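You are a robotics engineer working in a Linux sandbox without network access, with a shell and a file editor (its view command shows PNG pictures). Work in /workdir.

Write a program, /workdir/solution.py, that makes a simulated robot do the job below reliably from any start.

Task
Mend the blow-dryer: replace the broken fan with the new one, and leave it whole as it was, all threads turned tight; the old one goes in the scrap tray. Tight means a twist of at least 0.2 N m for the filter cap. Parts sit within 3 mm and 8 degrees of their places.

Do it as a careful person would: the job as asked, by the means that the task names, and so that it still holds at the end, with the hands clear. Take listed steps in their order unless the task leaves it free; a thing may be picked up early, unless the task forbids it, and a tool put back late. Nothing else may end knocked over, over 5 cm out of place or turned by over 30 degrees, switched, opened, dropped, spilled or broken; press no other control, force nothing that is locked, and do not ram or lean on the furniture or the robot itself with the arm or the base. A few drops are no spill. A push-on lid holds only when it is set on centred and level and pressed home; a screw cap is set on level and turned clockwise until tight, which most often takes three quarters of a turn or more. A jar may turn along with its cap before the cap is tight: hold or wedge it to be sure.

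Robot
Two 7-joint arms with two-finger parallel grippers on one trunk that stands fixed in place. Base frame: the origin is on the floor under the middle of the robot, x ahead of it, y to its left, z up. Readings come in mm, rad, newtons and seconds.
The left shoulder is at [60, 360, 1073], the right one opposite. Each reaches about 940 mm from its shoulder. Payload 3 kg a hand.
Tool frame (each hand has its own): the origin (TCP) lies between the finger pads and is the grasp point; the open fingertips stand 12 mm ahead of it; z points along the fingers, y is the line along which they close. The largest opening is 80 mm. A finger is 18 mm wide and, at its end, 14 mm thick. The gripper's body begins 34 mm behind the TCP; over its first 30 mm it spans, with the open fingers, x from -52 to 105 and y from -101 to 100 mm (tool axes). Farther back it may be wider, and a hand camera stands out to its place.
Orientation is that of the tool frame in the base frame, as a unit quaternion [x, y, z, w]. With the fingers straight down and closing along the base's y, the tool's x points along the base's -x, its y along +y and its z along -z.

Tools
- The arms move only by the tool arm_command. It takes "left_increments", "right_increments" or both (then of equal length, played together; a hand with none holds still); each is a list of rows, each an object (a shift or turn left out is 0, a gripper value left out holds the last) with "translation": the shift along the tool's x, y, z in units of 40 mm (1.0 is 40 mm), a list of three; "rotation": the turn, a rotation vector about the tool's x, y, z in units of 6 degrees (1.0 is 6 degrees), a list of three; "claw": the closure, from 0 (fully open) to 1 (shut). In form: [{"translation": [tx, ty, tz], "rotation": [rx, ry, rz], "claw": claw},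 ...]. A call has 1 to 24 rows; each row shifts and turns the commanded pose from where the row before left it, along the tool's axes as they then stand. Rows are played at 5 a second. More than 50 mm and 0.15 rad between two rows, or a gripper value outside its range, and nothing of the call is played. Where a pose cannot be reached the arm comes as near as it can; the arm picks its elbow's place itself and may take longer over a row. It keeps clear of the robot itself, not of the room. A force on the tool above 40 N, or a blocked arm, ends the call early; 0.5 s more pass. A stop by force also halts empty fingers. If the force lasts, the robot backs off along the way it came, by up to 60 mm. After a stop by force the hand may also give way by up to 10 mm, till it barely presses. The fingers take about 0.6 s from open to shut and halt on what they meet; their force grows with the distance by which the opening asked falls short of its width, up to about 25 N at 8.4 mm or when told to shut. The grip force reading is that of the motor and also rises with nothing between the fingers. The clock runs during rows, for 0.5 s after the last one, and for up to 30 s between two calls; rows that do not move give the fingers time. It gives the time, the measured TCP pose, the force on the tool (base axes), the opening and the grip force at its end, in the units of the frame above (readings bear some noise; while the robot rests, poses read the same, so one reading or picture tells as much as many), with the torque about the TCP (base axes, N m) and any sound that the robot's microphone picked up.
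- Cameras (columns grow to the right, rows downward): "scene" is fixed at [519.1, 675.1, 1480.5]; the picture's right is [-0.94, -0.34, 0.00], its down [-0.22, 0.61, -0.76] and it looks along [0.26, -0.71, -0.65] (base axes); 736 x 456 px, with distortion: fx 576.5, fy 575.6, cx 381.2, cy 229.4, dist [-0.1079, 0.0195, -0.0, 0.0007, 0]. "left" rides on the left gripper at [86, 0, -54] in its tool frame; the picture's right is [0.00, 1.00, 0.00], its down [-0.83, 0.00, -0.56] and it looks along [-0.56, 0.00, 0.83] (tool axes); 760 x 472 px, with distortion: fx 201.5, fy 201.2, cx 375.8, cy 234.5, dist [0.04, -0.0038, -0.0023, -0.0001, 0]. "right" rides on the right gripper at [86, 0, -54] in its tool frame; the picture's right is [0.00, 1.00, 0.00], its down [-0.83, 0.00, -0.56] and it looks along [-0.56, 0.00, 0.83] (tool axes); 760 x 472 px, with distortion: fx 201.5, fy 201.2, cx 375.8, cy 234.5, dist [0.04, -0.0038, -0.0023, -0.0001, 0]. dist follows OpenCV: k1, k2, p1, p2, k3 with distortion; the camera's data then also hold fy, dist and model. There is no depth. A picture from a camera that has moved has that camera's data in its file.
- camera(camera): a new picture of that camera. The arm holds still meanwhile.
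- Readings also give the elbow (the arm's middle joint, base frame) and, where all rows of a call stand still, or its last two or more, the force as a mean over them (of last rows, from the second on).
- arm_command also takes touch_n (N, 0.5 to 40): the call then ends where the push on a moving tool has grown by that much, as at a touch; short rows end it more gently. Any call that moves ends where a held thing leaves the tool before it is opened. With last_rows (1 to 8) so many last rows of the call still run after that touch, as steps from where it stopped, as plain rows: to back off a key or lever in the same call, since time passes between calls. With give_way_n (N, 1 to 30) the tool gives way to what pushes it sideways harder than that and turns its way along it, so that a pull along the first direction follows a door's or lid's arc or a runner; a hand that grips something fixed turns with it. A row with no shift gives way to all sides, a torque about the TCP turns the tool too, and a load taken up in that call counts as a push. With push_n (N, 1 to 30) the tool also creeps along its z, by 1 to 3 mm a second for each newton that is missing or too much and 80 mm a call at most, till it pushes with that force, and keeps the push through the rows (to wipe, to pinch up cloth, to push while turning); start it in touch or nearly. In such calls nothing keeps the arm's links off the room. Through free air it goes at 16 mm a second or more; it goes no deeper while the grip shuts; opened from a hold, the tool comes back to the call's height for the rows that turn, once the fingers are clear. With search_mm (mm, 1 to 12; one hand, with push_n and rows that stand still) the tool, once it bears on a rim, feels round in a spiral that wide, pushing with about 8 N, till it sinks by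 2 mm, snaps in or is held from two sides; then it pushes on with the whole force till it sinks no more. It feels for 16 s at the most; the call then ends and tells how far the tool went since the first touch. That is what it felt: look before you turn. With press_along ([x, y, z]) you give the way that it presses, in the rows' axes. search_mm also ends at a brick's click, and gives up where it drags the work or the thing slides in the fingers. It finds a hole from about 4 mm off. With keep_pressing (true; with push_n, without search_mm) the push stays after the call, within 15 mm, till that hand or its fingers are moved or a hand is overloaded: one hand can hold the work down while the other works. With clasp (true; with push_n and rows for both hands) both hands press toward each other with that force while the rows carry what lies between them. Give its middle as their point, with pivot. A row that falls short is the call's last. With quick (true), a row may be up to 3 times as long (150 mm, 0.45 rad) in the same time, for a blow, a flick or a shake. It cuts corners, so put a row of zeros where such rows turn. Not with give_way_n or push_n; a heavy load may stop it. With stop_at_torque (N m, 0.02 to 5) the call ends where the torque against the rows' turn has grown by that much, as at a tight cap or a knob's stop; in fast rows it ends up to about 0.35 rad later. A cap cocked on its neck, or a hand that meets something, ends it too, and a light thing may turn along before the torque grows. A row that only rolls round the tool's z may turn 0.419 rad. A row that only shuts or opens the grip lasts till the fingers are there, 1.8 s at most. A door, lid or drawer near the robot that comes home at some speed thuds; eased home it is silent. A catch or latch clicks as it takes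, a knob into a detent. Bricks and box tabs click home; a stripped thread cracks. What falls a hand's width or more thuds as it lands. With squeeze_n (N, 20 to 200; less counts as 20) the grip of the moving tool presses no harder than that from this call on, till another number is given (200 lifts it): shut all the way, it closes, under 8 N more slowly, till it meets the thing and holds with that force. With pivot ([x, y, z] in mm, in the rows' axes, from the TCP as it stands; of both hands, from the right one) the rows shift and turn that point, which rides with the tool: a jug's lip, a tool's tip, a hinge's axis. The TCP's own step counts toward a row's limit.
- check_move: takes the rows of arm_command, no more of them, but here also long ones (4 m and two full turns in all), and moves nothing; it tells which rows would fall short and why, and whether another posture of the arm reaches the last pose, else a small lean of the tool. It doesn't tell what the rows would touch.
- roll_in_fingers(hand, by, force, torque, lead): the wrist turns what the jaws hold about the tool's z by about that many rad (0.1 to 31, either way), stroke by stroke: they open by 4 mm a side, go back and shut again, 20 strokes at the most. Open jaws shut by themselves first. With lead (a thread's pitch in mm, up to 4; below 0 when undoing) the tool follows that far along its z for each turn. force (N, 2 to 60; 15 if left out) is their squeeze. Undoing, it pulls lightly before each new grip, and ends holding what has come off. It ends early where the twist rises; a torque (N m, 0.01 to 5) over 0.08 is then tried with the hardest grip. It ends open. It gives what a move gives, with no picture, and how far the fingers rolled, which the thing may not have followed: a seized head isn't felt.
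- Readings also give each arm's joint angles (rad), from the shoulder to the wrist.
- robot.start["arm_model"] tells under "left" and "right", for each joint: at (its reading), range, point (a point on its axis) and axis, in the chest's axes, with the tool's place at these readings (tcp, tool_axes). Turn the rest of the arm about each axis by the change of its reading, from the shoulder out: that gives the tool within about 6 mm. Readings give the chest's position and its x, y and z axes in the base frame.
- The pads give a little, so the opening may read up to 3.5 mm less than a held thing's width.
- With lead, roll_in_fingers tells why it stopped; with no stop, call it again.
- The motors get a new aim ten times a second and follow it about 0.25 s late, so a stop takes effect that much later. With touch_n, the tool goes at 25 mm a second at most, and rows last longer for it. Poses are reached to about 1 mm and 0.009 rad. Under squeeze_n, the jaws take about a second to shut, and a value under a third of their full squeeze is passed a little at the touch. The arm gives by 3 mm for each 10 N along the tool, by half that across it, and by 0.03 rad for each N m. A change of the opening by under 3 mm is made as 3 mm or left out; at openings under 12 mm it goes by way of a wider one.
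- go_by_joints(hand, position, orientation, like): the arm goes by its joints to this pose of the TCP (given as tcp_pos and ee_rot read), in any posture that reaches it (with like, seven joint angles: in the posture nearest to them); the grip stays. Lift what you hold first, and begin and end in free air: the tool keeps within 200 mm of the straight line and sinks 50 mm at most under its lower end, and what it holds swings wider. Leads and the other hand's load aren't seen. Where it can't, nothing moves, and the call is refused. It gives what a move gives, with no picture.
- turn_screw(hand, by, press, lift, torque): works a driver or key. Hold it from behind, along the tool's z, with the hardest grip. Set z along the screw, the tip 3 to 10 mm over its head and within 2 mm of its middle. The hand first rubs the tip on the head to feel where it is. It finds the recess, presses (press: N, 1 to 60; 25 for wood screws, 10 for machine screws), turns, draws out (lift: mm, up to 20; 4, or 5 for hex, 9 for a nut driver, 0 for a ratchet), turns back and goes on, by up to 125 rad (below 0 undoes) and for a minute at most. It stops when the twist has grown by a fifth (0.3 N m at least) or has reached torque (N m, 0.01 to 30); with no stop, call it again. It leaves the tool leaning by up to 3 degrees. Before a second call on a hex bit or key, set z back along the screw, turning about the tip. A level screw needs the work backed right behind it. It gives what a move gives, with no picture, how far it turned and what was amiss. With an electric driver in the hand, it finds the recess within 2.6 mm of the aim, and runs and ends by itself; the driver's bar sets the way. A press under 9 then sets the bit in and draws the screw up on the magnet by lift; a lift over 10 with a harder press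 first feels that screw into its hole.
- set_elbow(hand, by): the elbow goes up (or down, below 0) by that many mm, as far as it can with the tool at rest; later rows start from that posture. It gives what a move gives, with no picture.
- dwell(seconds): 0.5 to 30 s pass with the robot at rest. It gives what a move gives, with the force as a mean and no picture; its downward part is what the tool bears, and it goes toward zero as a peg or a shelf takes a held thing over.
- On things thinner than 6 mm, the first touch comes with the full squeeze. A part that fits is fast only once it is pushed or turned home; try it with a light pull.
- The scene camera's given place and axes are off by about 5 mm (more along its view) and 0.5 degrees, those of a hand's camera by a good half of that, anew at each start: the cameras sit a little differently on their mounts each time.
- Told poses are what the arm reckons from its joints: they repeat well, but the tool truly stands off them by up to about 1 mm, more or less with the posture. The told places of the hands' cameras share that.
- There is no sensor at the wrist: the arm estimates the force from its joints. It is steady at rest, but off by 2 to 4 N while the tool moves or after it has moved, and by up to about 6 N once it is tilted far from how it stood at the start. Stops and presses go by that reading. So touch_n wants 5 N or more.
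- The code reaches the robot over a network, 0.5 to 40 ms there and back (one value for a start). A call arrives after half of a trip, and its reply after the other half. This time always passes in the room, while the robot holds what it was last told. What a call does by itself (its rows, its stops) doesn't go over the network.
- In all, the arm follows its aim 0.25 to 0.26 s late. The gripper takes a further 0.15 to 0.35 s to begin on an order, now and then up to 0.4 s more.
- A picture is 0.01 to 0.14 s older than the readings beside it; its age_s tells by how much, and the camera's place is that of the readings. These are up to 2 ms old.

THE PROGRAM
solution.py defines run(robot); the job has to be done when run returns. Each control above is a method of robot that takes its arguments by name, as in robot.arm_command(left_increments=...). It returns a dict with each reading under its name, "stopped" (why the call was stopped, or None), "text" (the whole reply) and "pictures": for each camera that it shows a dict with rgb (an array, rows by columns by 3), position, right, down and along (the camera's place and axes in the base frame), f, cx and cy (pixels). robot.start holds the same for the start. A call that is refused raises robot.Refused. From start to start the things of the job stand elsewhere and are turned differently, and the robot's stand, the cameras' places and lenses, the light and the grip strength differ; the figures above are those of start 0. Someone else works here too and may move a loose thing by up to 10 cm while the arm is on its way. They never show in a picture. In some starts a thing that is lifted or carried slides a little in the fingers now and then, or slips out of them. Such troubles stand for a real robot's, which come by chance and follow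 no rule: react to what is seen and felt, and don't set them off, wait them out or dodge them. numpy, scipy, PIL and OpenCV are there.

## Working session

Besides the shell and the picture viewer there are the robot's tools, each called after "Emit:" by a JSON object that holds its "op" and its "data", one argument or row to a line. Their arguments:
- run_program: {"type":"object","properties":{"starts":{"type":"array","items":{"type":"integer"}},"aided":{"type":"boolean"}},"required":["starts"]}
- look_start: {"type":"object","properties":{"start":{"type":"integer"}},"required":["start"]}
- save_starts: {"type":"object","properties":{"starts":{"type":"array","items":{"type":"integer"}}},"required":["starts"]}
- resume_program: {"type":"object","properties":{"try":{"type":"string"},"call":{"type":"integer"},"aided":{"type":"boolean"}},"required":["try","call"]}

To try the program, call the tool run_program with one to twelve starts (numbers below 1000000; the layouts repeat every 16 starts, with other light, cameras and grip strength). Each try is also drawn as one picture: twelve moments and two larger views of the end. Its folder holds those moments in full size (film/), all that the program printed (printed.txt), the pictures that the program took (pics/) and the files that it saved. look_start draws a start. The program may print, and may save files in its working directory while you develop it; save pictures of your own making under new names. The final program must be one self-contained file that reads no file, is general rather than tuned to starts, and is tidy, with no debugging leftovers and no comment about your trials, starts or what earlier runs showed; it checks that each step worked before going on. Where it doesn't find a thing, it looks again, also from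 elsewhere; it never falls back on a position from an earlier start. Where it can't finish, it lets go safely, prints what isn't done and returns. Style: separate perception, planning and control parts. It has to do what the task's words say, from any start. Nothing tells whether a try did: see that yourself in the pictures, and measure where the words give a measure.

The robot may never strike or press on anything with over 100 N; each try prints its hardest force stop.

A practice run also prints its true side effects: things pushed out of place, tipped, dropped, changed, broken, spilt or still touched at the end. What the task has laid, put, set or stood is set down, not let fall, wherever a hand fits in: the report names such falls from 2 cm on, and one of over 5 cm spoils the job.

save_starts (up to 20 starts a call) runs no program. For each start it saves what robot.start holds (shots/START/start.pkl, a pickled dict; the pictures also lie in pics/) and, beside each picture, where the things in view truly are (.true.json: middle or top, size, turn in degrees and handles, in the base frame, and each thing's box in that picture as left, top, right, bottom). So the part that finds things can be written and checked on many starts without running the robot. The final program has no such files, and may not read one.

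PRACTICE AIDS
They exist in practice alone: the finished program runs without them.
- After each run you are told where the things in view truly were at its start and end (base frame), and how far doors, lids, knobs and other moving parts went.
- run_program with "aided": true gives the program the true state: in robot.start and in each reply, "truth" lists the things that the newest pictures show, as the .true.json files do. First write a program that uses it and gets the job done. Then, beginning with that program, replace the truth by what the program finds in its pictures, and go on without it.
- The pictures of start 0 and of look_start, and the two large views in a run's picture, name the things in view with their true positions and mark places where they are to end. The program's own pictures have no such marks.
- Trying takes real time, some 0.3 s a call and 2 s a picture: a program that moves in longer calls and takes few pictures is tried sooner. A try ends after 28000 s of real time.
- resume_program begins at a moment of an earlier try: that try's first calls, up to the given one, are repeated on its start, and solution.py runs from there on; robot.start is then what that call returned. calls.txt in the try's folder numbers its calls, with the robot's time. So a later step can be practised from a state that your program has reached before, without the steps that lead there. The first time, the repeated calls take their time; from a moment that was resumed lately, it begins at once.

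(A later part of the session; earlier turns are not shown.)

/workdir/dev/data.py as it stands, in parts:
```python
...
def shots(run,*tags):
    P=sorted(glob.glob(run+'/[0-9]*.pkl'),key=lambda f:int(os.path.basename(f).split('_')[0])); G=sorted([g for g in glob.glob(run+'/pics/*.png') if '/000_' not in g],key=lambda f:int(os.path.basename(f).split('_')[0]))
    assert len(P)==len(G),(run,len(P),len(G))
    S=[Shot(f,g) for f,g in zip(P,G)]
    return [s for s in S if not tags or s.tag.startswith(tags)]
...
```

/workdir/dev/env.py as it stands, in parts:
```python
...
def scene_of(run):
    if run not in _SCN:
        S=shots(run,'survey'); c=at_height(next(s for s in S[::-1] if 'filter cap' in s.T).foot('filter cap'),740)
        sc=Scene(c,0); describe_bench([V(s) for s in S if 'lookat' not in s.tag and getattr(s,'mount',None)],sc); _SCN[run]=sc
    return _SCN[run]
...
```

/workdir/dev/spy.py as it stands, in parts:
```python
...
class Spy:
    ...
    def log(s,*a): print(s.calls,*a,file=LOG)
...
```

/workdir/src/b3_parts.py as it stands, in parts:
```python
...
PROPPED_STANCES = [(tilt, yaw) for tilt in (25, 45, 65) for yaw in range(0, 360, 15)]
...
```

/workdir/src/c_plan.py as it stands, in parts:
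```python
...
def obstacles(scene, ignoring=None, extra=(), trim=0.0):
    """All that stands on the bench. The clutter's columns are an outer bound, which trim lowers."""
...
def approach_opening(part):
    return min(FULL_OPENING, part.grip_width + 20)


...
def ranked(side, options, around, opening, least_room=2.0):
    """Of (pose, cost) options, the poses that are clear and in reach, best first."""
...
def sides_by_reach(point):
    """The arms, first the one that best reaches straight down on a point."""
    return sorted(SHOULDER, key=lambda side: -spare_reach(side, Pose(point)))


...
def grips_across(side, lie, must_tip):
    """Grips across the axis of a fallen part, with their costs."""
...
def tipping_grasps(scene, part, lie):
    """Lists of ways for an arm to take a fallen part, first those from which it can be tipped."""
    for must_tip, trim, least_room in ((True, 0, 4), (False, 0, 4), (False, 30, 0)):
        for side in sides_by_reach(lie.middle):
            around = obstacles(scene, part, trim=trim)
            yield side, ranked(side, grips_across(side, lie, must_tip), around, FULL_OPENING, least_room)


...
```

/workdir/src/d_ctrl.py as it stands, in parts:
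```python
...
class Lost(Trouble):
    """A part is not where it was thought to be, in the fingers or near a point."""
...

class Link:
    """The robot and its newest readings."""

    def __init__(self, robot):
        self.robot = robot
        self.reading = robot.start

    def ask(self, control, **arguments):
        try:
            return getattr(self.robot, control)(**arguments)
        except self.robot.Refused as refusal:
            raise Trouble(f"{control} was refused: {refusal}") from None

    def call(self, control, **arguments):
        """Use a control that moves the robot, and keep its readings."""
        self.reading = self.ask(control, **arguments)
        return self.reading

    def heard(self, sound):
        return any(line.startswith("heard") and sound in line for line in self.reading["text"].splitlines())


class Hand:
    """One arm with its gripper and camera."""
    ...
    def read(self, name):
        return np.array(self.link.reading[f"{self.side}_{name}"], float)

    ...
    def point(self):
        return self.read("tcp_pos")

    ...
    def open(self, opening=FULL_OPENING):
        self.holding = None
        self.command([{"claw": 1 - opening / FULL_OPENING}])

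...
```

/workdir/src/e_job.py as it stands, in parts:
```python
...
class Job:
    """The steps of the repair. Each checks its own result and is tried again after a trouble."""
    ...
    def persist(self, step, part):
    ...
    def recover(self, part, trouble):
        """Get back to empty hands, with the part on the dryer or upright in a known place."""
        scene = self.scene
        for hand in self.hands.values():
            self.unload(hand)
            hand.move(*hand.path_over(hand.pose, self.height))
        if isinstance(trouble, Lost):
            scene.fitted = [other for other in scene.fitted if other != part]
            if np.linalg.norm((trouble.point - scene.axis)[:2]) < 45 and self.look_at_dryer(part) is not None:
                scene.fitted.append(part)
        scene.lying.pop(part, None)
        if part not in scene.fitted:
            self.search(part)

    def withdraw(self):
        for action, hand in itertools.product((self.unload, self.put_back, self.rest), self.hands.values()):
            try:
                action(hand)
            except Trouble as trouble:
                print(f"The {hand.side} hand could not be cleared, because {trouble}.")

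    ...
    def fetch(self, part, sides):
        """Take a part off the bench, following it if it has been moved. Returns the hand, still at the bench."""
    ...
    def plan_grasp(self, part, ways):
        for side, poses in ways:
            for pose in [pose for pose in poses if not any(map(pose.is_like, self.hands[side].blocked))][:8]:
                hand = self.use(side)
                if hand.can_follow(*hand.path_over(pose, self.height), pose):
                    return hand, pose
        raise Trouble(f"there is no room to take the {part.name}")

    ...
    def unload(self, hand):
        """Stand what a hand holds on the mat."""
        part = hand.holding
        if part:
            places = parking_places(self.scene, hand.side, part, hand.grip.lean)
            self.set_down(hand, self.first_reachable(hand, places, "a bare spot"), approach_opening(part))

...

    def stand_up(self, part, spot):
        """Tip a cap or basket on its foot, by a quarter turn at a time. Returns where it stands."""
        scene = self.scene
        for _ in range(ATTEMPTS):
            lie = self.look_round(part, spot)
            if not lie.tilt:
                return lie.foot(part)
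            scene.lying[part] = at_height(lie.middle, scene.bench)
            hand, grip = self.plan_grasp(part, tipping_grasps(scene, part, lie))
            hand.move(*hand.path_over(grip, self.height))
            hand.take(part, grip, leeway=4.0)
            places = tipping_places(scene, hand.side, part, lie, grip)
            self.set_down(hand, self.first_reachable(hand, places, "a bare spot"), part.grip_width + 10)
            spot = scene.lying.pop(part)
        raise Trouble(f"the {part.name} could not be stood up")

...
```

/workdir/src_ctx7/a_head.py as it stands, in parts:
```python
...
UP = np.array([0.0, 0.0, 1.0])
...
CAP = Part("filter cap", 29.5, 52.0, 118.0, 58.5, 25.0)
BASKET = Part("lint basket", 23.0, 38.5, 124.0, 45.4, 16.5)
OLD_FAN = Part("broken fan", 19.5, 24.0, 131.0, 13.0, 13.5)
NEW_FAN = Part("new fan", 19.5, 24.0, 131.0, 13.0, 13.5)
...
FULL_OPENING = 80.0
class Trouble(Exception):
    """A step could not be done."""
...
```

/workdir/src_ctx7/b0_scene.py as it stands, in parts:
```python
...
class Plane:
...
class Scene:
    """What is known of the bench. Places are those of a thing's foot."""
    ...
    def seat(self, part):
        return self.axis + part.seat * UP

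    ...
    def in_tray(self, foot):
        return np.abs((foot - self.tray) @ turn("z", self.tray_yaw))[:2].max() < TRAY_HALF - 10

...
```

```bash
cd /workdir; python - <<'E'
def sub(f,a,b):
    s=open(f).read(); assert s.count(a)==1,(f,a,s.count(a)); open(f,'w').write(s.replace(a,b))
sub('src/c_plan.py','''            around = obstacles(scene, part, trim=trim)
            yield side, ranked(side, grips_across(side, lie, must_tip), around, FULL_OPENING, least_room)''','''            around = obstacles(scene, part, trim=trim)
            yield side, ranked(side, grips_across(side, lie, must_tip), around, approach_opening(part), least_room)''')
sub('src/d_ctrl.py','''class Link:''','''class HemmedIn(Trouble):
    """There is no room for a hand round a part."""


class Link:''')
sub('src/e_job.py','raise Trouble(f"there is no room to take the {part.name}")','raise HemmedIn(f"there is no room to take the {part.name}")')
sub('src/e_job.py','''        if isinstance(trouble, Lost):
''','''        if isinstance(trouble, HemmedIn):
            self.make_room(part)
        if isinstance(trouble, Lost):
''')
sub('src/e_job.py','''    def stand_up(self, part, spot):''','''    def make_room(self, part):
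        """Move the loose part that stands nearest to another one elsewhere on the mat."""
        scene = self.scene
        apart = {other: np.linalg.norm(foot - scene.lying[part]) for other, foot in scene.lying.items()
                 if other != part and not scene.in_tray(foot)}
        if min(apart.values(), default=np.inf) < 130:
            other = min(apart, key=apart.get)
            self.unload(self.fetch(other, sides_by_reach(scene.lying[other])))

    def stand_up(self, part, spot):''')
E
cat dev/build.sh; cat dev/spy.py | head -70
cat > dev/mkresume.py <<'E'
# python mkresume.py run call part  -> dev/t_resume.py : rebuild Job state and recover the part
from env import *
import base64,zlib
run,call,name='/workdir/runs/'+sys.argv[1],int(sys.argv[2]),sys.argv[3]
sc=scene_of(run); T={}
for s in shots(run):
    if s.call<=call: T.update(s.T)
d={k:(np.asarray(v).tolist()) for k,v in sc.__dict__.items() if k in('axis','handle','tray','tray_yaw','mat','bare_spots','clutter','low_clutter')}
d['b']=(sc.backdrop.point.tolist(),sc.backdrop.normal.tolist())
d['lying']={n:[*T[n]['centre'][:2],float(sc.bench)] for n in('filter cap','lint basket','new fan') if T[n]['centre'][2]<800}
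blob=base64.b64encode(zlib.compress(pickle.dumps(d))).decode()
open('/workdir/dev/t_resume.py','w').write(f'''
def run(robot):
    import base64,zlib,pickle
    global SPY
    SPY=Spy(robot); job=SPY.job=Job(SPY)
    d=pickle.loads(zlib.decompress(base64.b64decode("{blob}")))
    b=d.pop('b'); ly=d.pop('lying'); P={{p.name:p for p in (CAP,BASKET,NEW_FAN)}}
    sc=job.scene=Scene(**{{k:np.array(v) if isinstance(v,list) else v for k,v in d.items()}},backdrop=Plane(*map(np.array,b)))
    sc.lying={{P[n]:np.array(v) for n,v in ly.items()}}; sc.fitted=[OLD_FAN]; sc.clutter=sc.clutter.reshape(-1,3)
    job.worker=job.hands[sides_by_reach(sc.seat(CAP)+60*UP)[0]]
    first=[1]
    def step(part):
        if first: first.pop(); raise Lost('resumed',sc.axis+(-200,0,0))
    try:
        for h in job.hands.values(): h.open()
        job.persist(step,{name}); print('ok',sc.lying[{name}])
    except Exception: print(traceback.format_exc()[-400:])
    job.withdraw(); SPY.log('END',0)
''')
E
cd dev; python mkresume.py 036_start15 203 BASKET; cd ..; dev/build.sh spy dev/t_resume.py; sed -n 200,205p runs/036_start15/calls.txt
```

```text
#!/bin/sh
cd /workdir
if [ "$1" = spy ]; then cat src/*.py dev/spy.py $2 > solution.py; else cat src/*.py > solution.py; fi
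python -m pyflakes solution.py 2>/dev/null | head; python -c "import ast;ast.parse(open('/workdir/solution.py').read())"


import pickle, traceback, inspect, time
np.set_printoptions(suppress=True,linewidth=200,precision=1)
LOG=open('log.txt','w',buffering=1)
class Spy:
    def __init__(s,robot):
        s.r=robot; s.start=robot.start; s.Refused=robot.Refused; s.known={}; s.last=robot.start; s.slow=0; s.note(robot.start); s.calls=0; s.job=None
    def note(s,rep):
        for t in rep.get('truth') or []:
            if 'centre' in t or 'top' in t: s.known[t['name']]=t
    def log(s,*a): print(s.calls,*a,file=LOG)
    def where(s):
        st=[f for f in inspect.stack(0)[2:] if isinstance(f.frame.f_locals.get('self'),Job) and f.function not in('run','persist','travel')]
        part=next((f.frame.f_locals['part'].name.split()[0] for f in st if f.frame.f_locals.get('part')),'')
        return '-'.join([f.function.replace('_','') for f in st[::-1]][-3:]+[part])
    def __getattr__(s,name):
        def f(**kw):
            rep=getattr(s.r,name)(**kw); s.note(rep); s.calls+=1
            if name=='camera':
                k=kw['camera']; tag=s.where(); pic={a:b for a,b in rep['pictures'][k].items() if a!='rgb'}
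                h=s.job.hands.get(k); m=h and h.mount
                pickle.dump(dict(pic=pic,side=k,call=s.calls,tag=tag,p=s.last.get(k+'_tcp_pos'),q=s.last.get(k+'_ee_rot'),gap=s.last.get(k+'_finger_gap'),truth=rep.get('truth'),mount=m and (m.place,m.axes,m.gains)),open(f'{s.calls:03d}_{tag}.pkl','wb'))
                if h and h.holding and rep.get('truth'):
                    t=s.known[h.holding.name]; s.log('   inhand',tag,(np.array(t['centre'])-h.point)@h.axes,'tilt',t['tilt'],'gap',h.gap)
            elif name=='check_move':
                if 'every row' not in rep['text']: s.log('   check:',s.where(),rep['text'][:160].replace('\n',' '))
            else:
                s.last=rep
                x=[l.replace("the force on the tool changed by as much as was asked; the commanded pose now lies on the row's line",'touch')[:130] for l in rep['text'].split('\n') if not l.startswith(('left','right','chest','time'))]
                if x: s.log('   |',s.where(),x,*[f"{k} {np.array(rep[k+'_tcp_pos'])} F{np.array(rep[k+'_wrist_force'])}" for k in SHOULDER if k+'_increments' in kw or kw.get('hand')==k])
            return rep
        return f
    def foot(s,name):
        t=s.known.get(name)
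        return np.full(3,np.nan) if not t else at_height(t['centre'],t['foot_top_z'][0])
SPY=None
def _wrap(name,part_at=None):
    g=globals()[name]
    def f(*a):
        t=time.process_time(); r=g(*a); part=a[part_at] if part_at else None
        err=''
        if r is not None and name=='find_cup': err=f"TRUE {SPY.known.get(part.name)}"[:150]
        elif r is not None and part and name!='find_held': err=f"err {r-SPY.foot(part.name)} tilt {SPY.known.get(part.name,{}).get('tilt')}"
        if r is None and part: err=f"TRUTH {SPY.foot(part.name)} tilt {SPY.known.get(part.name,{}).get('tilt')}"
        if name=='find_held': err=f'ref {a[2]}'
        SPY.log(name,part.name if part else '',r,err,'q %.2f'%LASTQ[0],'%.1fs'%(time.process_time()-t)); return r
    globals()[name]=f
LASTQ=[0]
_fs=fit_shape
def fit_shape(*a):
    r=_fs(*a); LASTQ[0]=r[1]; return r
for _n,_p in (('find_cup',2),('find_standing',2),('find_seated',2),('find_motor',None),('find_held',1),('find_tray',None),('find_dryer',None),('find_handle',None)): _wrap(_n,_p)
def _logged(cls,name):
    g=getattr(cls,name)
    def f(obj,*a,**k):
        r=g(obj,*a,**k); SPY.log(name,*[getattr(x,'name',getattr(x,'side',x)) for x in a if not isinstance(x,list) and not inspect.isgenerator(x)],'->',r if name!='plan_grasp' else (r[0].side,r[1])); return r
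    setattr(cls,name,f)
for _n in ('first_reachable','plan_grasp'): _logged(Job,_n)
_rec=Job.recover
def _recover(obj,part,trouble):
    SPY.log('TROUBLE',trouble); return _rec(obj,part,trouble)
Job.recover=_recover
def run(robot):
    global SPY
    SPY=Spy(robot); job=SPY.job=Job(SPY)
    try: job.run()
    except Exception: print(traceback.format_exc()[-900:])
    SPY.log('END',SPY.last['time'],{k:(v.get('centre') or v.get('top'),v.get('tilt')) for k,v in SPY.known.items() if k.split()[-1] in('cap','fan','basket','tray')})
_ch=carrying_height
200 365.3 s arm_command
201 369.9 s arm_command
202 371.0 s arm_command
203 373.1 s arm_command
204 373.8 s arm_command
205 374.5 s arm_command
```

Emit:
{"op": "resume_program", "data": {
  "try": "036_start15",
  "call": 203,
  "aided": true
}}

```text
start 15: the program ran to its end; ended at 551 s after 117 calls; force stops 0; side effects: none; picture: runs/037_start15/film.png
truly, at the start (base frame, mm): new fan middle [574.0, 157.0, 752.0], turned -127.0 degrees; filter cap middle [728.0, 112.0, 884.0], turned -25.0 degrees; scrap tray top [758.0, -18.0, 744.0], turned -90.0 degrees; cord inlet middle [596.0, 355.0, 750.0], turned -90.0 degrees; capacitor middle [588.0, 435.0, 750.0], turned -90.0 degrees; blow-dryer body middle [750.0, 158.0, 813.0], turned -25.0 degrees; top shell middle [730.0, 398.0, 763.0], turned -90.0 degrees; square lotion bottle middle [708.0, -183.0, 779.0], turned -82.0 degrees; little funnel middle [703.0, -116.0, 762.0], turned -90.0 degrees; switch block middle [596.0, 507.0, 750.0], turned -90.0 degrees; square spray bottle middle [788.0, -183.0, 779.0], turned -82.0 degrees; cold shot button middle [666.0, 506.0, 750.0], turned -90.0 degrees; square shampoo bottle middle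 [788.0, -116.0, 779.0], turned -82.0 degrees; little pot middle [613.0, -156.0, 753.0], turned -90.0 degrees; little pot middle [613.0, -236.0, 753.0], turned -90.0 degrees; kit caddy middle [738.0, -321.0, 754.0], turned -90.0 degrees
truly, at the end (base frame, mm): lint basket middle [608.0, 174.0, 759.0], turned -150.0 degrees; new fan middle [569.0, 157.0, 752.0], turned -123.0 degrees; filter cap middle [629.0, 1.0, 766.0], turned 101.0 degrees; broken fan middle [729.0, 112.0, 883.0], turned -24.0 degrees; scrap tray top [758.0, -18.0, 744.0], turned -90.0 degrees; cord inlet middle [596.0, 355.0, 750.0], turned -90.0 degrees; capacitor middle [588.0, 435.0, 750.0], turned -90.0 degrees; pot lid middle [613.0, -406.0, 746.0], turned -90.0 degrees; little pot middle [613.0, -236.0, 753.0], turned -90.0 degrees; bottle cap middle [708.0, -456.0, 748.0], turned -90.0 degrees; kit caddy middle [738.0, -321.0, 754.0], turned -90.0 degrees; top shell middle [730.0, 398.0, 763.0], turned -90.0 degrees; little pot middle [613.0, -156.0, 753.0], turned -90.0 degrees; square lotion bottle middle [708.0, -183.0, 779.0], turned -82.0 degrees; blow-dryer body middle [750.0, 158.0, 813.0], turned -24.0 degrees; pump hood middle [788.0, -453.0, 752.0], turned -90.0 degrees
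Trying again, because resumed.
Trying again, because there is no room to take the lint basket.
Trying again, because the lint basket slipped out of the fingers.
ok [607.7 174.3 740. ]
```

```bash
cd /workdir; cut -c1-260 runs/037_start15/log.txt | grep -v find_tray
```

```text
2 TROUBLE resumed
18 find_cup lint basket Lie(middle=array([671.3, 144.5, 763. ]), tilt=90, yaw=160) TRUE {'name': 'lint basket', 'centre': [671.0, 144.0, 763.0], 'size': [46.0, 46.0, 38.0], 'yaw': -110.0, 'tilt': 90, 'foot_top_z': [732.0, 794.0]} q 0.22 4.6s
30 find_cup lint basket Lie(middle=array([670.2, 145. , 763. ]), tilt=90, yaw=150) TRUE {'name': 'lint basket', 'centre': [671.0, 144.0, 763.0], 'size': [46.0, 46.0, 38.0], 'yaw': -110.0, 'tilt': 90, 'foot_top_z': [732.0, 794.0]} q 0.21 2.8s
30 TROUBLE there is no room to take the lint basket
33 plan_grasp filter cap -> ('left', Pose(point=array([651., 219., 777.]), yaw=-25, lean=0))
35 find_standing filter cap [650.6 219.6 740. ] err [-0.4  0.6  0. ] tilt 0 q 0.42 0.1s
38 find_standing filter cap [650.2 219.7 740. ] err [-0.8  0.7  0. ] tilt 0 q 0.39 0.1s
47 first_reachable left a bare spot -> Pose(point=array([628.,   2., 777.]), yaw=0, lean=0)
47 carry filter cap 177 0.0s
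50    | makeroom-unload-setdown-filter ['stopped in row 11 (left hand): touch, as far along as the tool got'] left [628.7   2.2 777.1] F[-0.9 -0.6 -1.1]
66 find_cup lint basket Lie(middle=array([670.7, 144.2, 763. ]), tilt=90, yaw=160) TRUE {'name': 'lint basket', 'centre': [671.0, 144.0, 763.0], 'size': [46.0, 46.0, 38.0], 'yaw': -110.0, 'tilt': 90, 'foot_top_z': [732.0, 794.0]} q 0.24 3.8s
78 find_cup lint basket Lie(middle=array([670.4, 144.2, 763. ]), tilt=90, yaw=150) TRUE {'name': 'lint basket', 'centre': [671.0, 144.0, 763.0], 'size': [46.0, 46.0, 38.0], 'yaw': -110.0, 'tilt': 90, 'foot_top_z': [732.0, 794.0]} q 0.23 2.1s
79 plan_grasp lint basket -> ('left', Pose(point=array([667.5, 145.9, 770.3]), yaw=np.int64(-30), lean=25))
87 first_reachable left a bare spot -> Pose(point=array([652.7, 220.1, 771.6]), yaw=-160, lean=-45)
87 carry lint basket 192 0.0s
88    | search-standup-setdown-lint ['heard: thud', 'stopped in row 6 (left hand): the held thing left the tool; the commanded pose is now the measured one'] left [666.1 150.1 931.2] F[-1.6  0.8 -0.8]
88 TROUBLE the lint basket slipped out of the fingers
104 find_cup lint basket Lie(middle=array([608.4, 174. , 759.2]), tilt=0, yaw=0) TRUE {'name': 'lint basket', 'centre': [608.0, 174.0, 759.0], 'size': [46.0, 46.0, 38.0], 'yaw': -150.0, 'tilt': 0, 'foot_top_z': [740.0, 778.0]} q 0.25 3.9s
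116 find_cup lint basket Lie(middle=array([607.7, 174.3, 759.2]), tilt=0, yaw=0) TRUE {'name': 'lint basket', 'centre': [608.0, 174.0, 759.0], 'size': [46.0, 46.0, 38.0], 'yaw': -150.0, 'tilt': 0, 'foot_top_z': [740.0, 778.0]} q 0.26 2.4s
117 END 0
```

```bash
cd /workdir; dev/build.sh; python dev/lint.py; dev/build.sh spy dev/t_tumble.py; cat dev/summ.py
```

```text
unused numpy 12
undefined set()
long [1435] lines 1673
import sys,glob,re
for run in sorted(glob.glob(f'/workdir/runs/{sys.argv[1]}_*'),key=lambda r:int(r.split('start')[-1])):
    try: L=open(run+'/log.txt').read().splitlines()
    except FileNotFoundError: print(run,'no log'); continue
    P=open(run+'/printed.txt').read().strip().splitlines()
    peck={k:sum('insert-'+k in l and 'touch' in l for l in L) for k in ('new','lint','filter')}
    tilt=[(l.split()[0],l.split()[2].split('-')[-1],re.search(r'\[.*\]',l).group(),re.search(r'tilt (\d+)',l).group(1)) for l in L if 'inhand puton' in l and int(re.search(r'tilt (\d+)',l).group(1))>1]
    print(run[14:],'t',L[-1].split()[2],'pecks',list(peck.values()),'grasps',sum('plan_grasp' in l for l in L),'None',sum(' None ' in l and 'END' not in l for l in L),tilt or '',P[-1][:60])
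    for l in L:
        if 'TROUBLE' in l or 'thud' in l or 'crack' in l: print('      ',l[:200])
```

Emit:
{"op": "run_program", "data": {
  "starts": [10,15,1,4,8,12],
  "aided": true
}}

```text
start 10: the program ran to its end; ended at 590 s after 346 calls; force stops 0; side effects: none; picture: runs/038_start10/film.png
truly, at the start (base frame, mm): new fan middle [687.0, -9.0, 752.0], turned -83.0 degrees; filter cap middle [778.0, -88.0, 884.0], turned -25.0 degrees; scrap tray top [808.0, -218.0, 744.0], turned -90.0 degrees; capacitor middle [638.0, 235.0, 750.0], turned -90.0 degrees; switch block middle [646.0, 307.0, 750.0], turned -90.0 degrees; cold shot button middle [716.0, 307.0, 750.0], turned -90.0 degrees; cord inlet middle [646.0, 155.0, 750.0], turned -90.0 degrees; top shell middle [780.0, 198.0, 763.0], turned -90.0 degrees; bottom shell middle [740.0, 393.0, 771.0], turned -90.0 degrees; mouth grille middle [732.0, 520.0, 761.0], turned 0.0 degrees; blow-dryer body middle [800.0, -42.0, 813.0], turned -25.0 degrees; travel dryer leaflet middle [985.0, 395.0, 873.0], turned -90.0 degrees; little pot middle [663.0, -356.0, 753.0], turned -90.0 degrees; heater middle [828.0, 530.0, 760.0], turned -180.0 degrees
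truly, at the end (base frame, mm): lint basket middle [694.0, -161.0, 759.0], turned -83.0 degrees; new fan middle [668.0, -128.0, 752.0], turned -58.0 degrees; filter cap middle [629.0, -90.0, 766.0], turned -172.0 degrees; broken fan middle [779.0, -88.0, 883.0], turned -24.0 degrees; scrap tray top [808.0, -218.0, 744.0], turned -90.0 degrees; switch block middle [646.0, 307.0, 750.0], turned -90.0 degrees; little pot middle [663.0, -356.0, 753.0], turned -90.0 degrees; little pot middle [663.0, -436.0, 753.0], turned -90.0 degrees; capacitor middle [638.0, 235.0, 750.0], turned -90.0 degrees; cold shot button middle [716.0, 307.0, 750.0], turned -90.0 degrees; square lotion bottle middle [758.0, -383.0, 779.0], turned -82.0 degrees; little funnel middle [753.0, -316.0, 762.0], turned -90.0 degrees; bottom shell middle [740.0, 393.0, 771.0], turned -90.0 degrees; mouth grille middle [732.0, 520.0, 761.0], turned 0.0 degrees; cord inlet middle [646.0, 155.0, 750.0], turned -90.0 degrees; pot lid middle [663.0, -606.0, 746.0], turned -90.0 degrees
Trying again, because the filter cap slipped out of the fingers.
Trying again, because the filter cap slipped out of the fingers.
Trying again, because the filter cap slipped out of the fingers.
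Trying again, because thrown.
Trying again, because thrown.
[('filter cap', 'ok', 0, 39), ('lint basket', 'ok', 0, 46), ('filter cap', 'ok', 0, 103)]

start 15: the program ran to its end; ended at 782 s after 436 calls; force stops 0; side effects: sd basket on the floor; picture: runs/038_start15/film.png
truly, at the start (base frame, mm): new fan middle [574.0, 157.0, 752.0], turned -127.0 degrees; filter cap middle [728.0, 112.0, 884.0], turned -25.0 degrees; scrap tray top [758.0, -18.0, 744.0], turned -90.0 degrees; cord inlet middle [596.0, 355.0, 750.0], turned -90.0 degrees; capacitor middle [588.0, 435.0, 750.0], turned -90.0 degrees; blow-dryer body middle [750.0, 158.0, 813.0], turned -25.0 degrees; top shell middle [730.0, 398.0, 763.0], turned -90.0 degrees; square lotion bottle middle [708.0, -183.0, 779.0], turned -82.0 degrees; little funnel middle [703.0, -116.0, 762.0], turned -90.0 degrees; switch block middle [596.0, 507.0, 750.0], turned -90.0 degrees; square spray bottle middle [788.0, -183.0, 779.0], turned -82.0 degrees; cold shot button middle [666.0, 506.0, 750.0], turned -90.0 degrees; square shampoo bottle middle [788.0, -116.0, 779.0], turned -82.0 degrees; little pot middle [613.0, -156.0, 753.0], turned -90.0 degrees; little pot middle [613.0, -236.0, 753.0], turned -90.0 degrees; kit caddy middle [738.0, -321.0, 754.0], turned -90.0 degrees
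truly, at the end (base frame, mm): lint basket middle [622.0, -279.0, 19.0], turned 59.0 degrees; new fan middle [574.0, 157.0, 752.0], turned -127.0 degrees; filter cap middle [654.0, 234.0, 766.0], turned 77.0 degrees; broken fan middle [729.0, 113.0, 883.0], turned -25.0 degrees; scrap tray top [758.0, -18.0, 744.0], turned -90.0 degrees; cord inlet middle [596.0, 355.0, 750.0], turned -90.0 degrees; capacitor middle [588.0, 435.0, 750.0], turned -90.0 degrees; pot lid middle [613.0, -406.0, 746.0], turned -90.0 degrees; switch block middle [596.0, 507.0, 750.0], turned -90.0 degrees; little pot middle [613.0, -236.0, 753.0], turned -90.0 degrees; cold shot button middle [666.0, 506.0, 750.0], turned -90.0 degrees; bottle cap middle [708.0, -456.0, 748.0], turned -90.0 degrees; kit caddy middle [738.0, -321.0, 754.0], turned -90.0 degrees; little pot middle [613.0, -156.0, 753.0], turned -90.0 degrees; top shell middle [730.0, 398.0, 763.0], turned -90.0 degrees; square lotion bottle middle [708.0, -183.0, 779.0], turned -82.0 degrees
Trying again, because thrown.
Trying again, because thrown.
Trying again, because the lint basket is not where it was.
Trying again, because the lint basket is not where it was.
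Trying again, because the lint basket is not where it was.
Trying again, because the lint basket is not where it was.
Trying again, because the lint basket is not where it was.
Trying again, because the lint basket is not where it was.
[('filter cap', 'ok', 0, 131), ('lint basket', 'the lint basket is not where it was', 180, 241)]

start 1: the program ran to its end; ended at 572 s after 314 calls; force stops 0; side effects: none; picture: runs/038_start1/film.png
truly, at the start (base frame, mm): new fan middle [709.0, 174.0, 752.0], turned -117.0 degrees; filter cap middle [728.0, 12.0, 884.0], turned -25.0 degrees; scrap tray top [758.0, -118.0, 744.0], turned -90.0 degrees; little pot middle [613.0, -256.0, 753.0], turned -90.0 degrees; little funnel middle [703.0, -216.0, 762.0], turned -90.0 degrees; little pot middle [613.0, -336.0, 753.0], turned -90.0 degrees; square lotion bottle middle [708.0, -283.0, 779.0], turned -82.0 degrees; cord inlet middle [596.0, 255.0, 750.0], turned -90.0 degrees; capacitor middle [588.0, 335.0, 750.0], turned -90.0 degrees; blow-dryer body middle [750.0, 58.0, 813.0], turned -25.0 degrees; square shampoo bottle middle [788.0, -216.0, 779.0], turned -82.0 degrees; scrap tray middle [758.0, -118.0, 753.0], turned -90.0 degrees; top shell middle [730.0, 298.0, 763.0], turned -90.0 degrees; square spray bottle middle [788.0, -283.0, 779.0], turned -82.0 degrees; switch block middle [596.0, 407.0, 750.0], turned -90.0 degrees; cold shot button middle [666.0, 407.0, 750.0], turned -90.0 degrees
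truly, at the end (base frame, mm): lint basket middle [615.0, -96.0, 759.0], turned 155.0 degrees; new fan middle [709.0, 174.0, 752.0], turned -117.0 degrees; filter cap middle [630.0, 91.0, 766.0], turned 12.0 degrees; broken fan middle [728.0, 13.0, 883.0], turned -25.0 degrees; scrap tray top [758.0, -118.0, 744.0], turned -90.0 degrees; capacitor middle [588.0, 335.0, 750.0], turned -90.0 degrees; little pot middle [613.0, -336.0, 753.0], turned -90.0 degrees; cord inlet middle [596.0, 255.0, 750.0], turned -90.0 degrees; little pot middle [613.0, -256.0, 753.0], turned -90.0 degrees; pot lid middle [613.0, -506.0, 746.0], turned -90.0 degrees; cold shot button middle [666.0, 407.0, 750.0], turned -90.0 degrees; square lotion bottle middle [708.0, -283.0, 779.0], turned -82.0 degrees; bottom shell middle [690.0, 493.0, 771.0], turned -90.0 degrees; kit caddy middle [738.0, -421.0, 754.0], turned -90.0 degrees; little funnel middle [703.0, -216.0, 762.0], turned -90.0 degrees; top shell middle [730.0, 298.0, 763.0], turned -90.0 degrees
Trying again, because thrown.
Trying again, because thrown.
Trying again, because thrown.
[('filter cap', 'ok', 0, 44), ('lint basket', 'ok', 0, 100), ('filter cap', 'ok', 0, 100)]

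start 4: the program ran to its end; ended at 303 s after 174 calls; force stops 0; side effects: sd basket is still touched; picture: runs/038_start4/film.png
truly, at the start (base frame, mm): lint basket middle [728.0, -38.0, 883.0], turned -25.0 degrees; new fan middle [594.0, 69.0, 752.0], turned -91.0 degrees; filter cap middle [728.0, -38.0, 884.0], turned -25.0 degrees; scrap tray top [758.0, -168.0, 744.0], turned -90.0 degrees; capacitor middle [588.0, 285.0, 750.0], turned -90.0 degrees; cord inlet middle [596.0, 205.0, 750.0], turned -90.0 degrees; top shell middle [730.0, 248.0, 763.0], turned -90.0 degrees; cold shot button middle [666.0, 357.0, 750.0], turned -90.0 degrees; switch block middle [596.0, 357.0, 750.0], turned -90.0 degrees; bottom shell middle [690.0, 443.0, 771.0], turned -90.0 degrees; blow-dryer body middle [750.0, 8.0, 813.0], turned -25.0 degrees; little pot middle [613.0, -306.0, 753.0], turned -90.0 degrees; travel dryer leaflet middle [935.0, 445.0, 873.0], turned -90.0 degrees; little funnel middle [703.0, -266.0, 762.0], turned -90.0 degrees; little pot middle [613.0, -386.0, 753.0], turned -90.0 degrees
truly, at the end (base frame, mm): lint basket middle [104.0, 10.0, 162.0], turned 90.0 degrees; new fan middle [594.0, 69.0, 752.0], turned -91.0 degrees; filter cap middle [642.0, 46.0, 766.0], turned -127.0 degrees; broken fan middle [729.0, -38.0, 883.0], turned -24.0 degrees; scrap tray top [758.0, -168.0, 744.0], turned -90.0 degrees; switch block middle [596.0, 357.0, 750.0], turned -90.0 degrees; little pot middle [613.0, -386.0, 753.0], turned -90.0 degrees; capacitor middle [588.0, 285.0, 750.0], turned -90.0 degrees; little pot middle [613.0, -306.0, 753.0], turned -90.0 degrees; cold shot button middle [666.0, 357.0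, 750.0], turned -90.0 degrees; square lotion bottle middle [708.0, -333.0, 779.0], turned -82.0 degrees; cord inlet middle [596.0, 205.0, 750.0], turned -90.0 degrees; bottom shell middle [690.0, 443.0, 771.0], turned -90.0 degrees; pot lid middle [613.0, -556.0, 746.0], turned -90.0 degrees; little funnel middle [703.0, -266.0, 762.0], turned -90.0 degrees; mouth grille middle [682.0, 570.0, 761.0], turned 0.0 degrees
Trying again, because thrown.
Trying again, because thrown.
[('filter cap', 'ok', 0, 42), ('lint basket', 'the lint basket was not found on the bench', 90, 60)]

start 8: the program ran to its end; ended at 405 s after 230 calls; force stops 0; side effects: none; picture: runs/038_start8/film.png
truly, at the start (base frame, mm): new fan middle [618.0, 129.0, 752.0], turned -77.0 degrees; filter cap middle [728.0, 12.0, 884.0], turned -25.0 degrees; scrap tray top [758.0, -118.0, 744.0], turned -90.0 degrees; little pot middle [613.0, -256.0, 753.0], turned -90.0 degrees; cord inlet middle [596.0, 255.0, 750.0], turned -90.0 degrees; capacitor middle [588.0, 335.0, 750.0], turned -90.0 degrees; little pot middle [613.0, -336.0, 753.0], turned -90.0 degrees; little funnel middle [703.0, -216.0, 762.0], turned -90.0 degrees; square lotion bottle middle [708.0, -283.0, 779.0], turned -82.0 degrees; blow-dryer body middle [750.0, 58.0, 813.0], turned -25.0 degrees; top shell middle [730.0, 298.0, 763.0], turned -90.0 degrees; switch block middle [596.0, 407.0, 750.0], turned -90.0 degrees; cold shot button middle [666.0, 406.0, 750.0], turned -90.0 degrees; square shampoo bottle middle [788.0, -216.0, 779.0], turned -82.0 degrees; square spray bottle middle [788.0, -283.0, 779.0], turned -82.0 degrees; scrap tray middle [758.0, -118.0, 753.0], turned -90.0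 degrees
truly, at the end (base frame, mm): lint basket middle [632.0, 98.0, 766.0], turned 134.0 degrees; new fan middle [617.0, 131.0, 752.0], turned -77.0 degrees; filter cap middle [620.0, -90.0, 766.0], turned 40.0 degrees; broken fan middle [729.0, 13.0, 883.0], turned -25.0 degrees; scrap tray top [758.0, -118.0, 744.0], turned -90.0 degrees; capacitor middle [588.0, 335.0, 750.0], turned -90.0 degrees; switch block middle [596.0, 407.0, 750.0], turned -90.0 degrees; little pot middle [613.0, -336.0, 753.0], turned -90.0 degrees; cord inlet middle [596.0, 255.0, 750.0], turned -90.0 degrees; little pot middle [613.0, -256.0, 753.0], turned -90.0 degrees; pot lid middle [613.0, -506.0, 746.0], turned -90.0 degrees; cold shot button middle [666.0, 406.0, 750.0], turned -90.0 degrees; square lotion bottle middle [708.0, -283.0, 779.0], turned -82.0 degrees; bottom shell middle [690.0, 493.0, 771.0], turned -90.0 degrees; kit caddy middle [738.0, -421.0, 754.0], turned -90.0 degrees; little funnel middle [703.0, -216.0, 762.0], turned -90.0 degrees
Trying again, because thrown.
Trying again, because thrown.
[('filter cap', 'ok', 0, 100), ('lint basket', 'the lint basket was not found on the bench', 159, 62)]

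start 12: the program ran to its end; ended at 752 s after 425 calls; force stops 0; side effects: td inlet was pushed out of place; picture: runs/038_start12/film.png
truly, at the start (base frame, mm): new fan middle [631.0, 63.0, 752.0], turned -57.0 degrees; filter cap middle [778.0, 62.0, 884.0], turned -25.0 degrees; scrap tray top [808.0, -68.0, 744.0], turned -90.0 degrees; little pot middle [663.0, -206.0, 753.0], turned -90.0 degrees; little pot middle [663.0, -286.0, 753.0], turned -90.0 degrees; square lotion bottle middle [758.0, -233.0, 779.0], turned -82.0 degrees; little funnel middle [753.0, -166.0, 762.0], turned -90.0 degrees; square spray bottle middle [838.0, -233.0, 779.0], turned -82.0 degrees; square shampoo bottle middle [838.0, -166.0, 779.0], turned -82.0 degrees; cord inlet middle [646.0, 305.0, 750.0], turned -90.0 degrees; blow-dryer body middle [800.0, 108.0, 813.0], turned -25.0 degrees; kit caddy middle [788.0, -371.0, 754.0], turned -90.0 degrees; pot lid middle [663.0, -456.0, 746.0], turned -90.0 degrees; capacitor middle [638.0, 385.0, 750.0], turned -90.0 degrees; scrap tray middle [808.0, -68.0, 753.0], turned -90.0 degrees; top shell middle [780.0, 348.0, 763.0], turned -90.0 degrees
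truly, at the end (base frame, mm): lint basket middle [688.0, 108.0, 759.0], turned -127.0 degrees; new fan middle [631.0, 63.0, 752.0], turned -57.0 degrees; filter cap middle [654.0, 285.0, 766.0], turned 118.0 degrees; broken fan middle [779.0, 62.0, 883.0], turned -24.0 degrees; scrap tray top [808.0, -68.0, 744.0], turned -90.0 degrees; capacitor middle [638.0, 385.0, 750.0], turned -90.0 degrees; cord inlet middle [643.0, 354.0, 750.0], turned 49.0 degrees; switch block middle [646.0, 456.0, 750.0], turned -90.0 degrees; pot lid middle [663.0, -456.0, 746.0], turned -90.0 degrees; little pot middle [663.0, -286.0, 753.0], turned -90.0 degrees; cold shot button middle [716.0, 456.0, 750.0], turned -90.0 degrees; little pot middle [663.0, -206.0, 753.0], turned -90.0 degrees; square lotion bottle middle [758.0, -233.0, 779.0], turned -82.0 degrees; kit caddy middle [788.0, -371.0, 754.0], turned -90.0 degrees; bottle cap middle [758.0, -506.0, 748.0], turned -90.0 degrees; bottom shell middle [740.0, 543.0, 771.0], turned -90.0 degrees
Trying again, because thrown.
Trying again, because thrown.
Trying again, because thrown.
Trying again, because there is no room to take the filter cap.
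Trying again, because there is no room to take the filter cap.
Trying again, because there is no room to take the filter cap.
Trying again, because there is no room to take the filter cap.
Trying again, because there is no room to take the filter cap.
Trying again, because there is no room to take the filter cap.
[('filter cap', 'ok', 0, 99), ('lint basket', 'ok', 0, 42), ('filter cap', 'there is no room to take the filter cap', 180, 212)]
```

```bash
cd /workdir; cut -c1-250 runs/038_start10/log.txt | grep -v find_tray | sed -n '4,48p'; echo; grep -h -B1 "TROUBLE.*slipped" runs/*/log.txt | grep '|' | sed -e 's/the commanded pose is now the measured one//' -e 's/the held thing left the tool;/LEFT/' | cut -c1-190; grep -l "slipped" runs/*/printed.txt | xargs grep -c slipped | tr '\n' ' '
```

```text
26 find_standing new fan [686.6 -10.  740.2] err [-0.4 -1.   0.2] tilt 0 q 0.36 1.1s
32 find_seated filter cap [777.8 -88.  858.3] err [-0.2  0.   0.3] tilt 0 q 0.38 0.2s
37    | setaside-takeoff-liftoff-filter ['fingers rolled: -13.439', 'strokes: 5', 'stopped: it has come off its thread and is still held'] right [777.7 -89.2 906.8] F[ 1.5 -1.5  1.6]
39 first_reachable right a bare spot -> Pose(point=array([ 677.9, -148. ,  777.2]), yaw=0, lean=0.0)
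39 carry filter cap 230 0.0s
40    | setaside-unload-setdown-filter ['heard: thud', 'stopped in row 24 (right hand): the held thing left the tool; the commanded pose is now the measured one'] right [ 702.1 -135.2  970. ] F[1.1 0.8 0.8]
40 TROUBLE the filter cap slipped out of the fingers
56 find_cup filter cap Lie(middle=array([ 712.3, -140. ,  769.7]), tilt=90, yaw=320) TRUE {'name': 'filter cap', 'centre': [714.0, -140.0, 770.0], 'size': [59.0, 59.0, 52.0], 'yaw': -125.0, 'tilt': 90, 'foot_top_z': [731.0, 808.0]} q 0.33 3.5s
68 find_cup filter cap Lie(middle=array([ 712.5, -139.2,  769.7]), tilt=90, yaw=330) TRUE {'name': 'filter cap', 'centre': [714.0, -140.0, 770.0], 'size': [59.0, 59.0, 52.0], 'yaw': -125.0, 'tilt': 90, 'foot_top_z': [731.0, 808.0]} q 0.40 4.6s
69 plan_grasp filter cap -> ('right', Pose(point=array([ 707.6, -136.4,  775.3]), yaw=np.int64(150), lean=-45))
77    | recover-search-standup-filter ['stopped in row 8 (right hand): touch, as far along as the tool got'] right [ 707.2 -135.6  776.9] F[4.6 1.1 0.9]
79 first_reachable right a bare spot -> Pose(point=array([ 673. , -195.1,  775.3]), yaw=150, lean=-45)
79 carry filter cap 137 0.0s
82    | search-standup-setdown-filter ['stopped in row 9 (right hand): touch, as far along as the tool got'] right [ 673.8 -195.1  776.9] F[ 4.3 -1.1  1.5]
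97 find_cup filter cap Lie(middle=array([ 680.6, -195.9,  769.7]), tilt=90, yaw=330) TRUE {'name': 'filter cap', 'centre': [682.0, -197.0, 770.0], 'size': [59.0, 59.0, 52.0], 'yaw': -123.0, 'tilt': 90, 'foot_top_z': [729.0, 810.0]} q 0.45 5.5s
98 plan_grasp filter cap -> ('right', Pose(point=array([ 685.5, -198.7,  775.3]), yaw=np.int64(-30), lean=-45))
106 first_reachable right a bare spot -> Pose(point=array([ 674.6, -147.4,  782. ]), yaw=-10, lean=25)
106 carry filter cap 162 0.0s
107    | search-standup-setdown-filter ['stopped in row 4 (right hand): the held thing left the tool; the commanded pose is now the measured one'] right [ 685.9 -199.8  896.7] F[ 1.4 -0.4  0.6]
107 TROUBLE the filter cap slipped out of the fingers
123 find_cup filter cap Lie(middle=array([ 639.2, -198.5,  766.2]), tilt=0, yaw=0) TRUE {'name': 'filter cap', 'centre': [639.0, -198.0, 766.0], 'size': [59.0, 59.0, 52.0], 'yaw': -66.0, 'tilt': 0, 'foot_top_z': [740.0, 792.0]} q 0.43 3.4s
135 find_cup filter cap Lie(middle=array([ 639.6, -197.8,  766.2]), tilt=0, yaw=0) TRUE {'name': 'filter cap', 'centre': [639.0, -198.0, 766.0], 'size': [59.0, 59.0, 52.0], 'yaw': -66.0, 'tilt': 0, 'foot_top_z': [740.0, 792.0]} q 0.51 4.8s
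141 find_seated lint basket [778.4 -87.8 864.1] err [0.4 0.2 0.1] tilt 0 q 0.30 0.4s
151 first_reachable right a bare spot -> Pose(point=array([657.9, -88. , 768.7]), yaw=40, lean=0.0)
151 carry lint basket 230 0.0s
154    | setaside-unload-setdown-lint ['stopped in row 10 (right hand): touch, as far along as the tool got'] right [658.2 -88.4 769.5] F[ 1.9 -0.6  2.1]
157 find_standing lint basket [657.5 -89.5 740.2] err [-0.5 -0.5  0.2] tilt 0 q 0.32 0.1s
158 plan_grasp filter cap -> ('right', Pose(point=array([ 639.6, -197.8,  777.2]), yaw=0, lean=0))
160 find_standing filter cap [ 639.6 -198.1  740.2] err [ 0.6 -0.1  0.2] tilt 0 q 0.54 0.1s
163 find_standing filter cap [ 639.2 -198.   740.2] err [ 0.2 -0.   0.2] tilt 0 q 0.49 0.1s
168    |  ['stopped in row 4 (right hand): the held thing left the tool; the commanded pose is now the measured one'] right [ 638.4 -198.6  896.2] F[1.8 0.6 0.6]
168 TROUBLE the filter cap slipped out of the fingers
184 find_cup filter cap Lie(middle=array([ 638.4, -170. ,  766.2]), tilt=0, yaw=0) TRUE {'name': 'filter cap', 'centre': [638.0, -170.0, 766.0], 'size': [59.0, 59.0, 52.0], 'yaw': -64.0, 'tilt': 0, 'foot_top_z': [740.0, 792.0]} q 0.41 3.6s
196 find_cup filter cap Lie(middle=array([ 638.4, -169.6,  766.2]), tilt=0, yaw=0) TRUE {'name': 'filter cap', 'centre': [638.0, -170.0, 766.0], 'size': [59.0, 59.0, 52.0], 'yaw': -64.0, 'tilt': 0, 'foot_top_z': [740.0, 792.0]} q 0.47 5.8s
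197 plan_grasp lint basket -> ('right', Pose(point=array([657.5, -89.5, 768.7]), yaw=30, lean=0))
199 find_standing lint basket [657.7 -88.7 740.2] err [-0.3  0.3  0.2] tilt 0 q 0.38 0.1s
202 find_standing lint basket [657.4 -89.4 740.2] err [-0.6 -0.4  0.2] tilt 0 q 0.33 0.1s
213    |  ['heard: thud'] right [ 683.1 -124.3  956.4] F[ 2.8 -0.9  0.1]
213 THROW lint basket
214 TROUBLE thrown
230 find_cup lint basket Lie(middle=array([ 693.7, -159.7,  759.4]), tilt=0, yaw=0) TRUE {'name': 'lint basket', 'centre': [694.0, -159.0, 759.0], 'size': [46.0, 46.0, 38.0], 'yaw': -84.0, 'tilt': 0, 'foot_top_z': [740.0, 778.0]} q 0.26 2.8s
242 find_cup lint basket Lie(middle=array([ 693.4, -159.4,  759.4]), tilt=0, yaw=0) TRUE {'name': 'lint basket', 'centre': [694.0, -159.0, 759.0], 'size': [46.0, 46.0, 38.0], 'yaw': -84.0, 'tilt': 0, 'foot_top_z': [740.0, 778.0]} q 0.26 4.0s
243 plan_grasp filter cap -> ('right', Pose(point=array([ 638.4, -169.6,  777.2]), yaw=0, lean=0))
245 find_standing filter cap [ 638.4 -170.1  740.2] err [ 0.4 -0.1  0.2] tilt 0 q 0.50 0.1s
248 find_standing filter cap [ 638.4 -169.6  740.2] err [0.4 0.4 0.2] tilt 0 q 0.49 0.1s

164    | scrap-trayhasstayed-tour-broken ['heard: thud', 'stopped in row 8 (right hand): LEFT '] right [ 628.9 -135.8  994.6] F[ 2.1 -1.6  1. ]
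38    | setaside-takeoff-liftoff-filter ['stopped in row 5 (right hand): LEFT '] right [778.4 -89.  942.5] F[ 1.8 -0.1  1.7]
192    | puton-insert-filter ['stopped in row 4 (left hand): LEFT '] left [686.6 -59.7 949.3] F[0.5 0.6 0.4]
191    | puton-filter ['stopped in row 3 (left hand): LEFT '] left [648.6 232.9 815.9] F[-1.4  0.6 -2.7]
40    | setaside-takeoff-liftoff-filter ['stopped in row 5 (left hand): LEFT '] left [729.1  62.7 948.1] F[0.8 0.1 0.4]
160    | puton-insert-lint ['heard: thud'] left [727.4  12.5 951.8] F[-0.5 -0.1  0.8]
354    | puton-filter ['stopped in row 3 (left hand): LEFT '] left [627.2  92.6 814.4] F[-0.3 -0.5  1.2]
57    | setaside-takeoff-liftoff-lint ['stopped in row 5 (left hand): LEFT '] left [728.4  62.6 938. ] F[-2.3  0.7  0.2]
83    | setaside-unload-setdown-lint ['heard: thud'] left [652.6  10.8 969.5] F[-1.6  1.1  0.2]
45    | setaside-unload-setdown-filter ['heard: thud'] right [626.7 -98.  872.3] F[ 1.5 -0.6 -0.1]
39    | setaside-unload-setdown-filter ['heard: thud'] left [646.6 -36.8 969.5] F[ 1.  -0.5  0.8]
223    | puton-insert-filter ['heard: thud'] left [628.1 -48.6 969.7] F[-1.   0.1  1. ]
63    | setaside-unload-setdown-lint ['heard: thud', 'stopped in row 5 (right hand): LEFT '] right [ 670.6 -187.3  971. ] F[1.1 0.1 2.3]
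184    |  ['stopped in row 5 (left hand): LEFT '] left [745.2 -48.6 906.8] F[ 0.3 -0.2  0.8]
88    | search-standup-setdown-lint ['heard: thud', 'stopped in row 6 (left hand): LEFT '] left [666.1 150.1 931.2] F[-1.6  0.8 -0.8]
40    | setaside-unload-setdown-filter ['heard: thud', 'stopped in row 24 (right hand): LEFT '] right [ 702.1 -135.2  970. ] F[1.1 0.8 0.8]
107    | search-standup-setdown-filter ['stopped in row 4 (right hand): LEFT '] right [ 685.9 -199.8  896.7] F[ 1.4 -0.4  0.6]
168    |  ['stopped in row 4 (right hand): LEFT '] right [ 638.4 -198.6  896.2] F[1.8 0.6 0.6]
runs/018_start10/printed.txt:1 runs/018_start11/printed.txt:1 runs/021_start10/printed.txt:1 runs/022_start10/printed.txt:1 runs/022_start11/printed.txt:1 runs/022_start15/printed.txt:1 runs/025_start34/printed.txt:1 runs/027_start29/printed.txt:2 runs/029_start1/printed.txt:3 runs/029_start2/printed.txt:2 runs/029_start4/printed.txt:1 runs/029_start5/printed.txt:1 runs/029_start6/printed.txt:1 runs/029_start7/printed.txt:1 runs/029_start8/printed.txt:1 runs/029_start9/printed.txt:1 runs/033_start12/printed.txt:7 runs/033_start13/printed.txt:4 runs/033_start14/printed.txt:7 runs/033_start16/printed.txt:4 runs/034_start45/printed.txt:2 runs/034_start46/printed.txt:1 runs/034_start47/printed.txt:1 runs/036_start10/printed.txt:1 runs/036_start11/printed.txt:1 runs/037_start15/printed.txt:1 runs/038_start10/printed.txt:3 
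```

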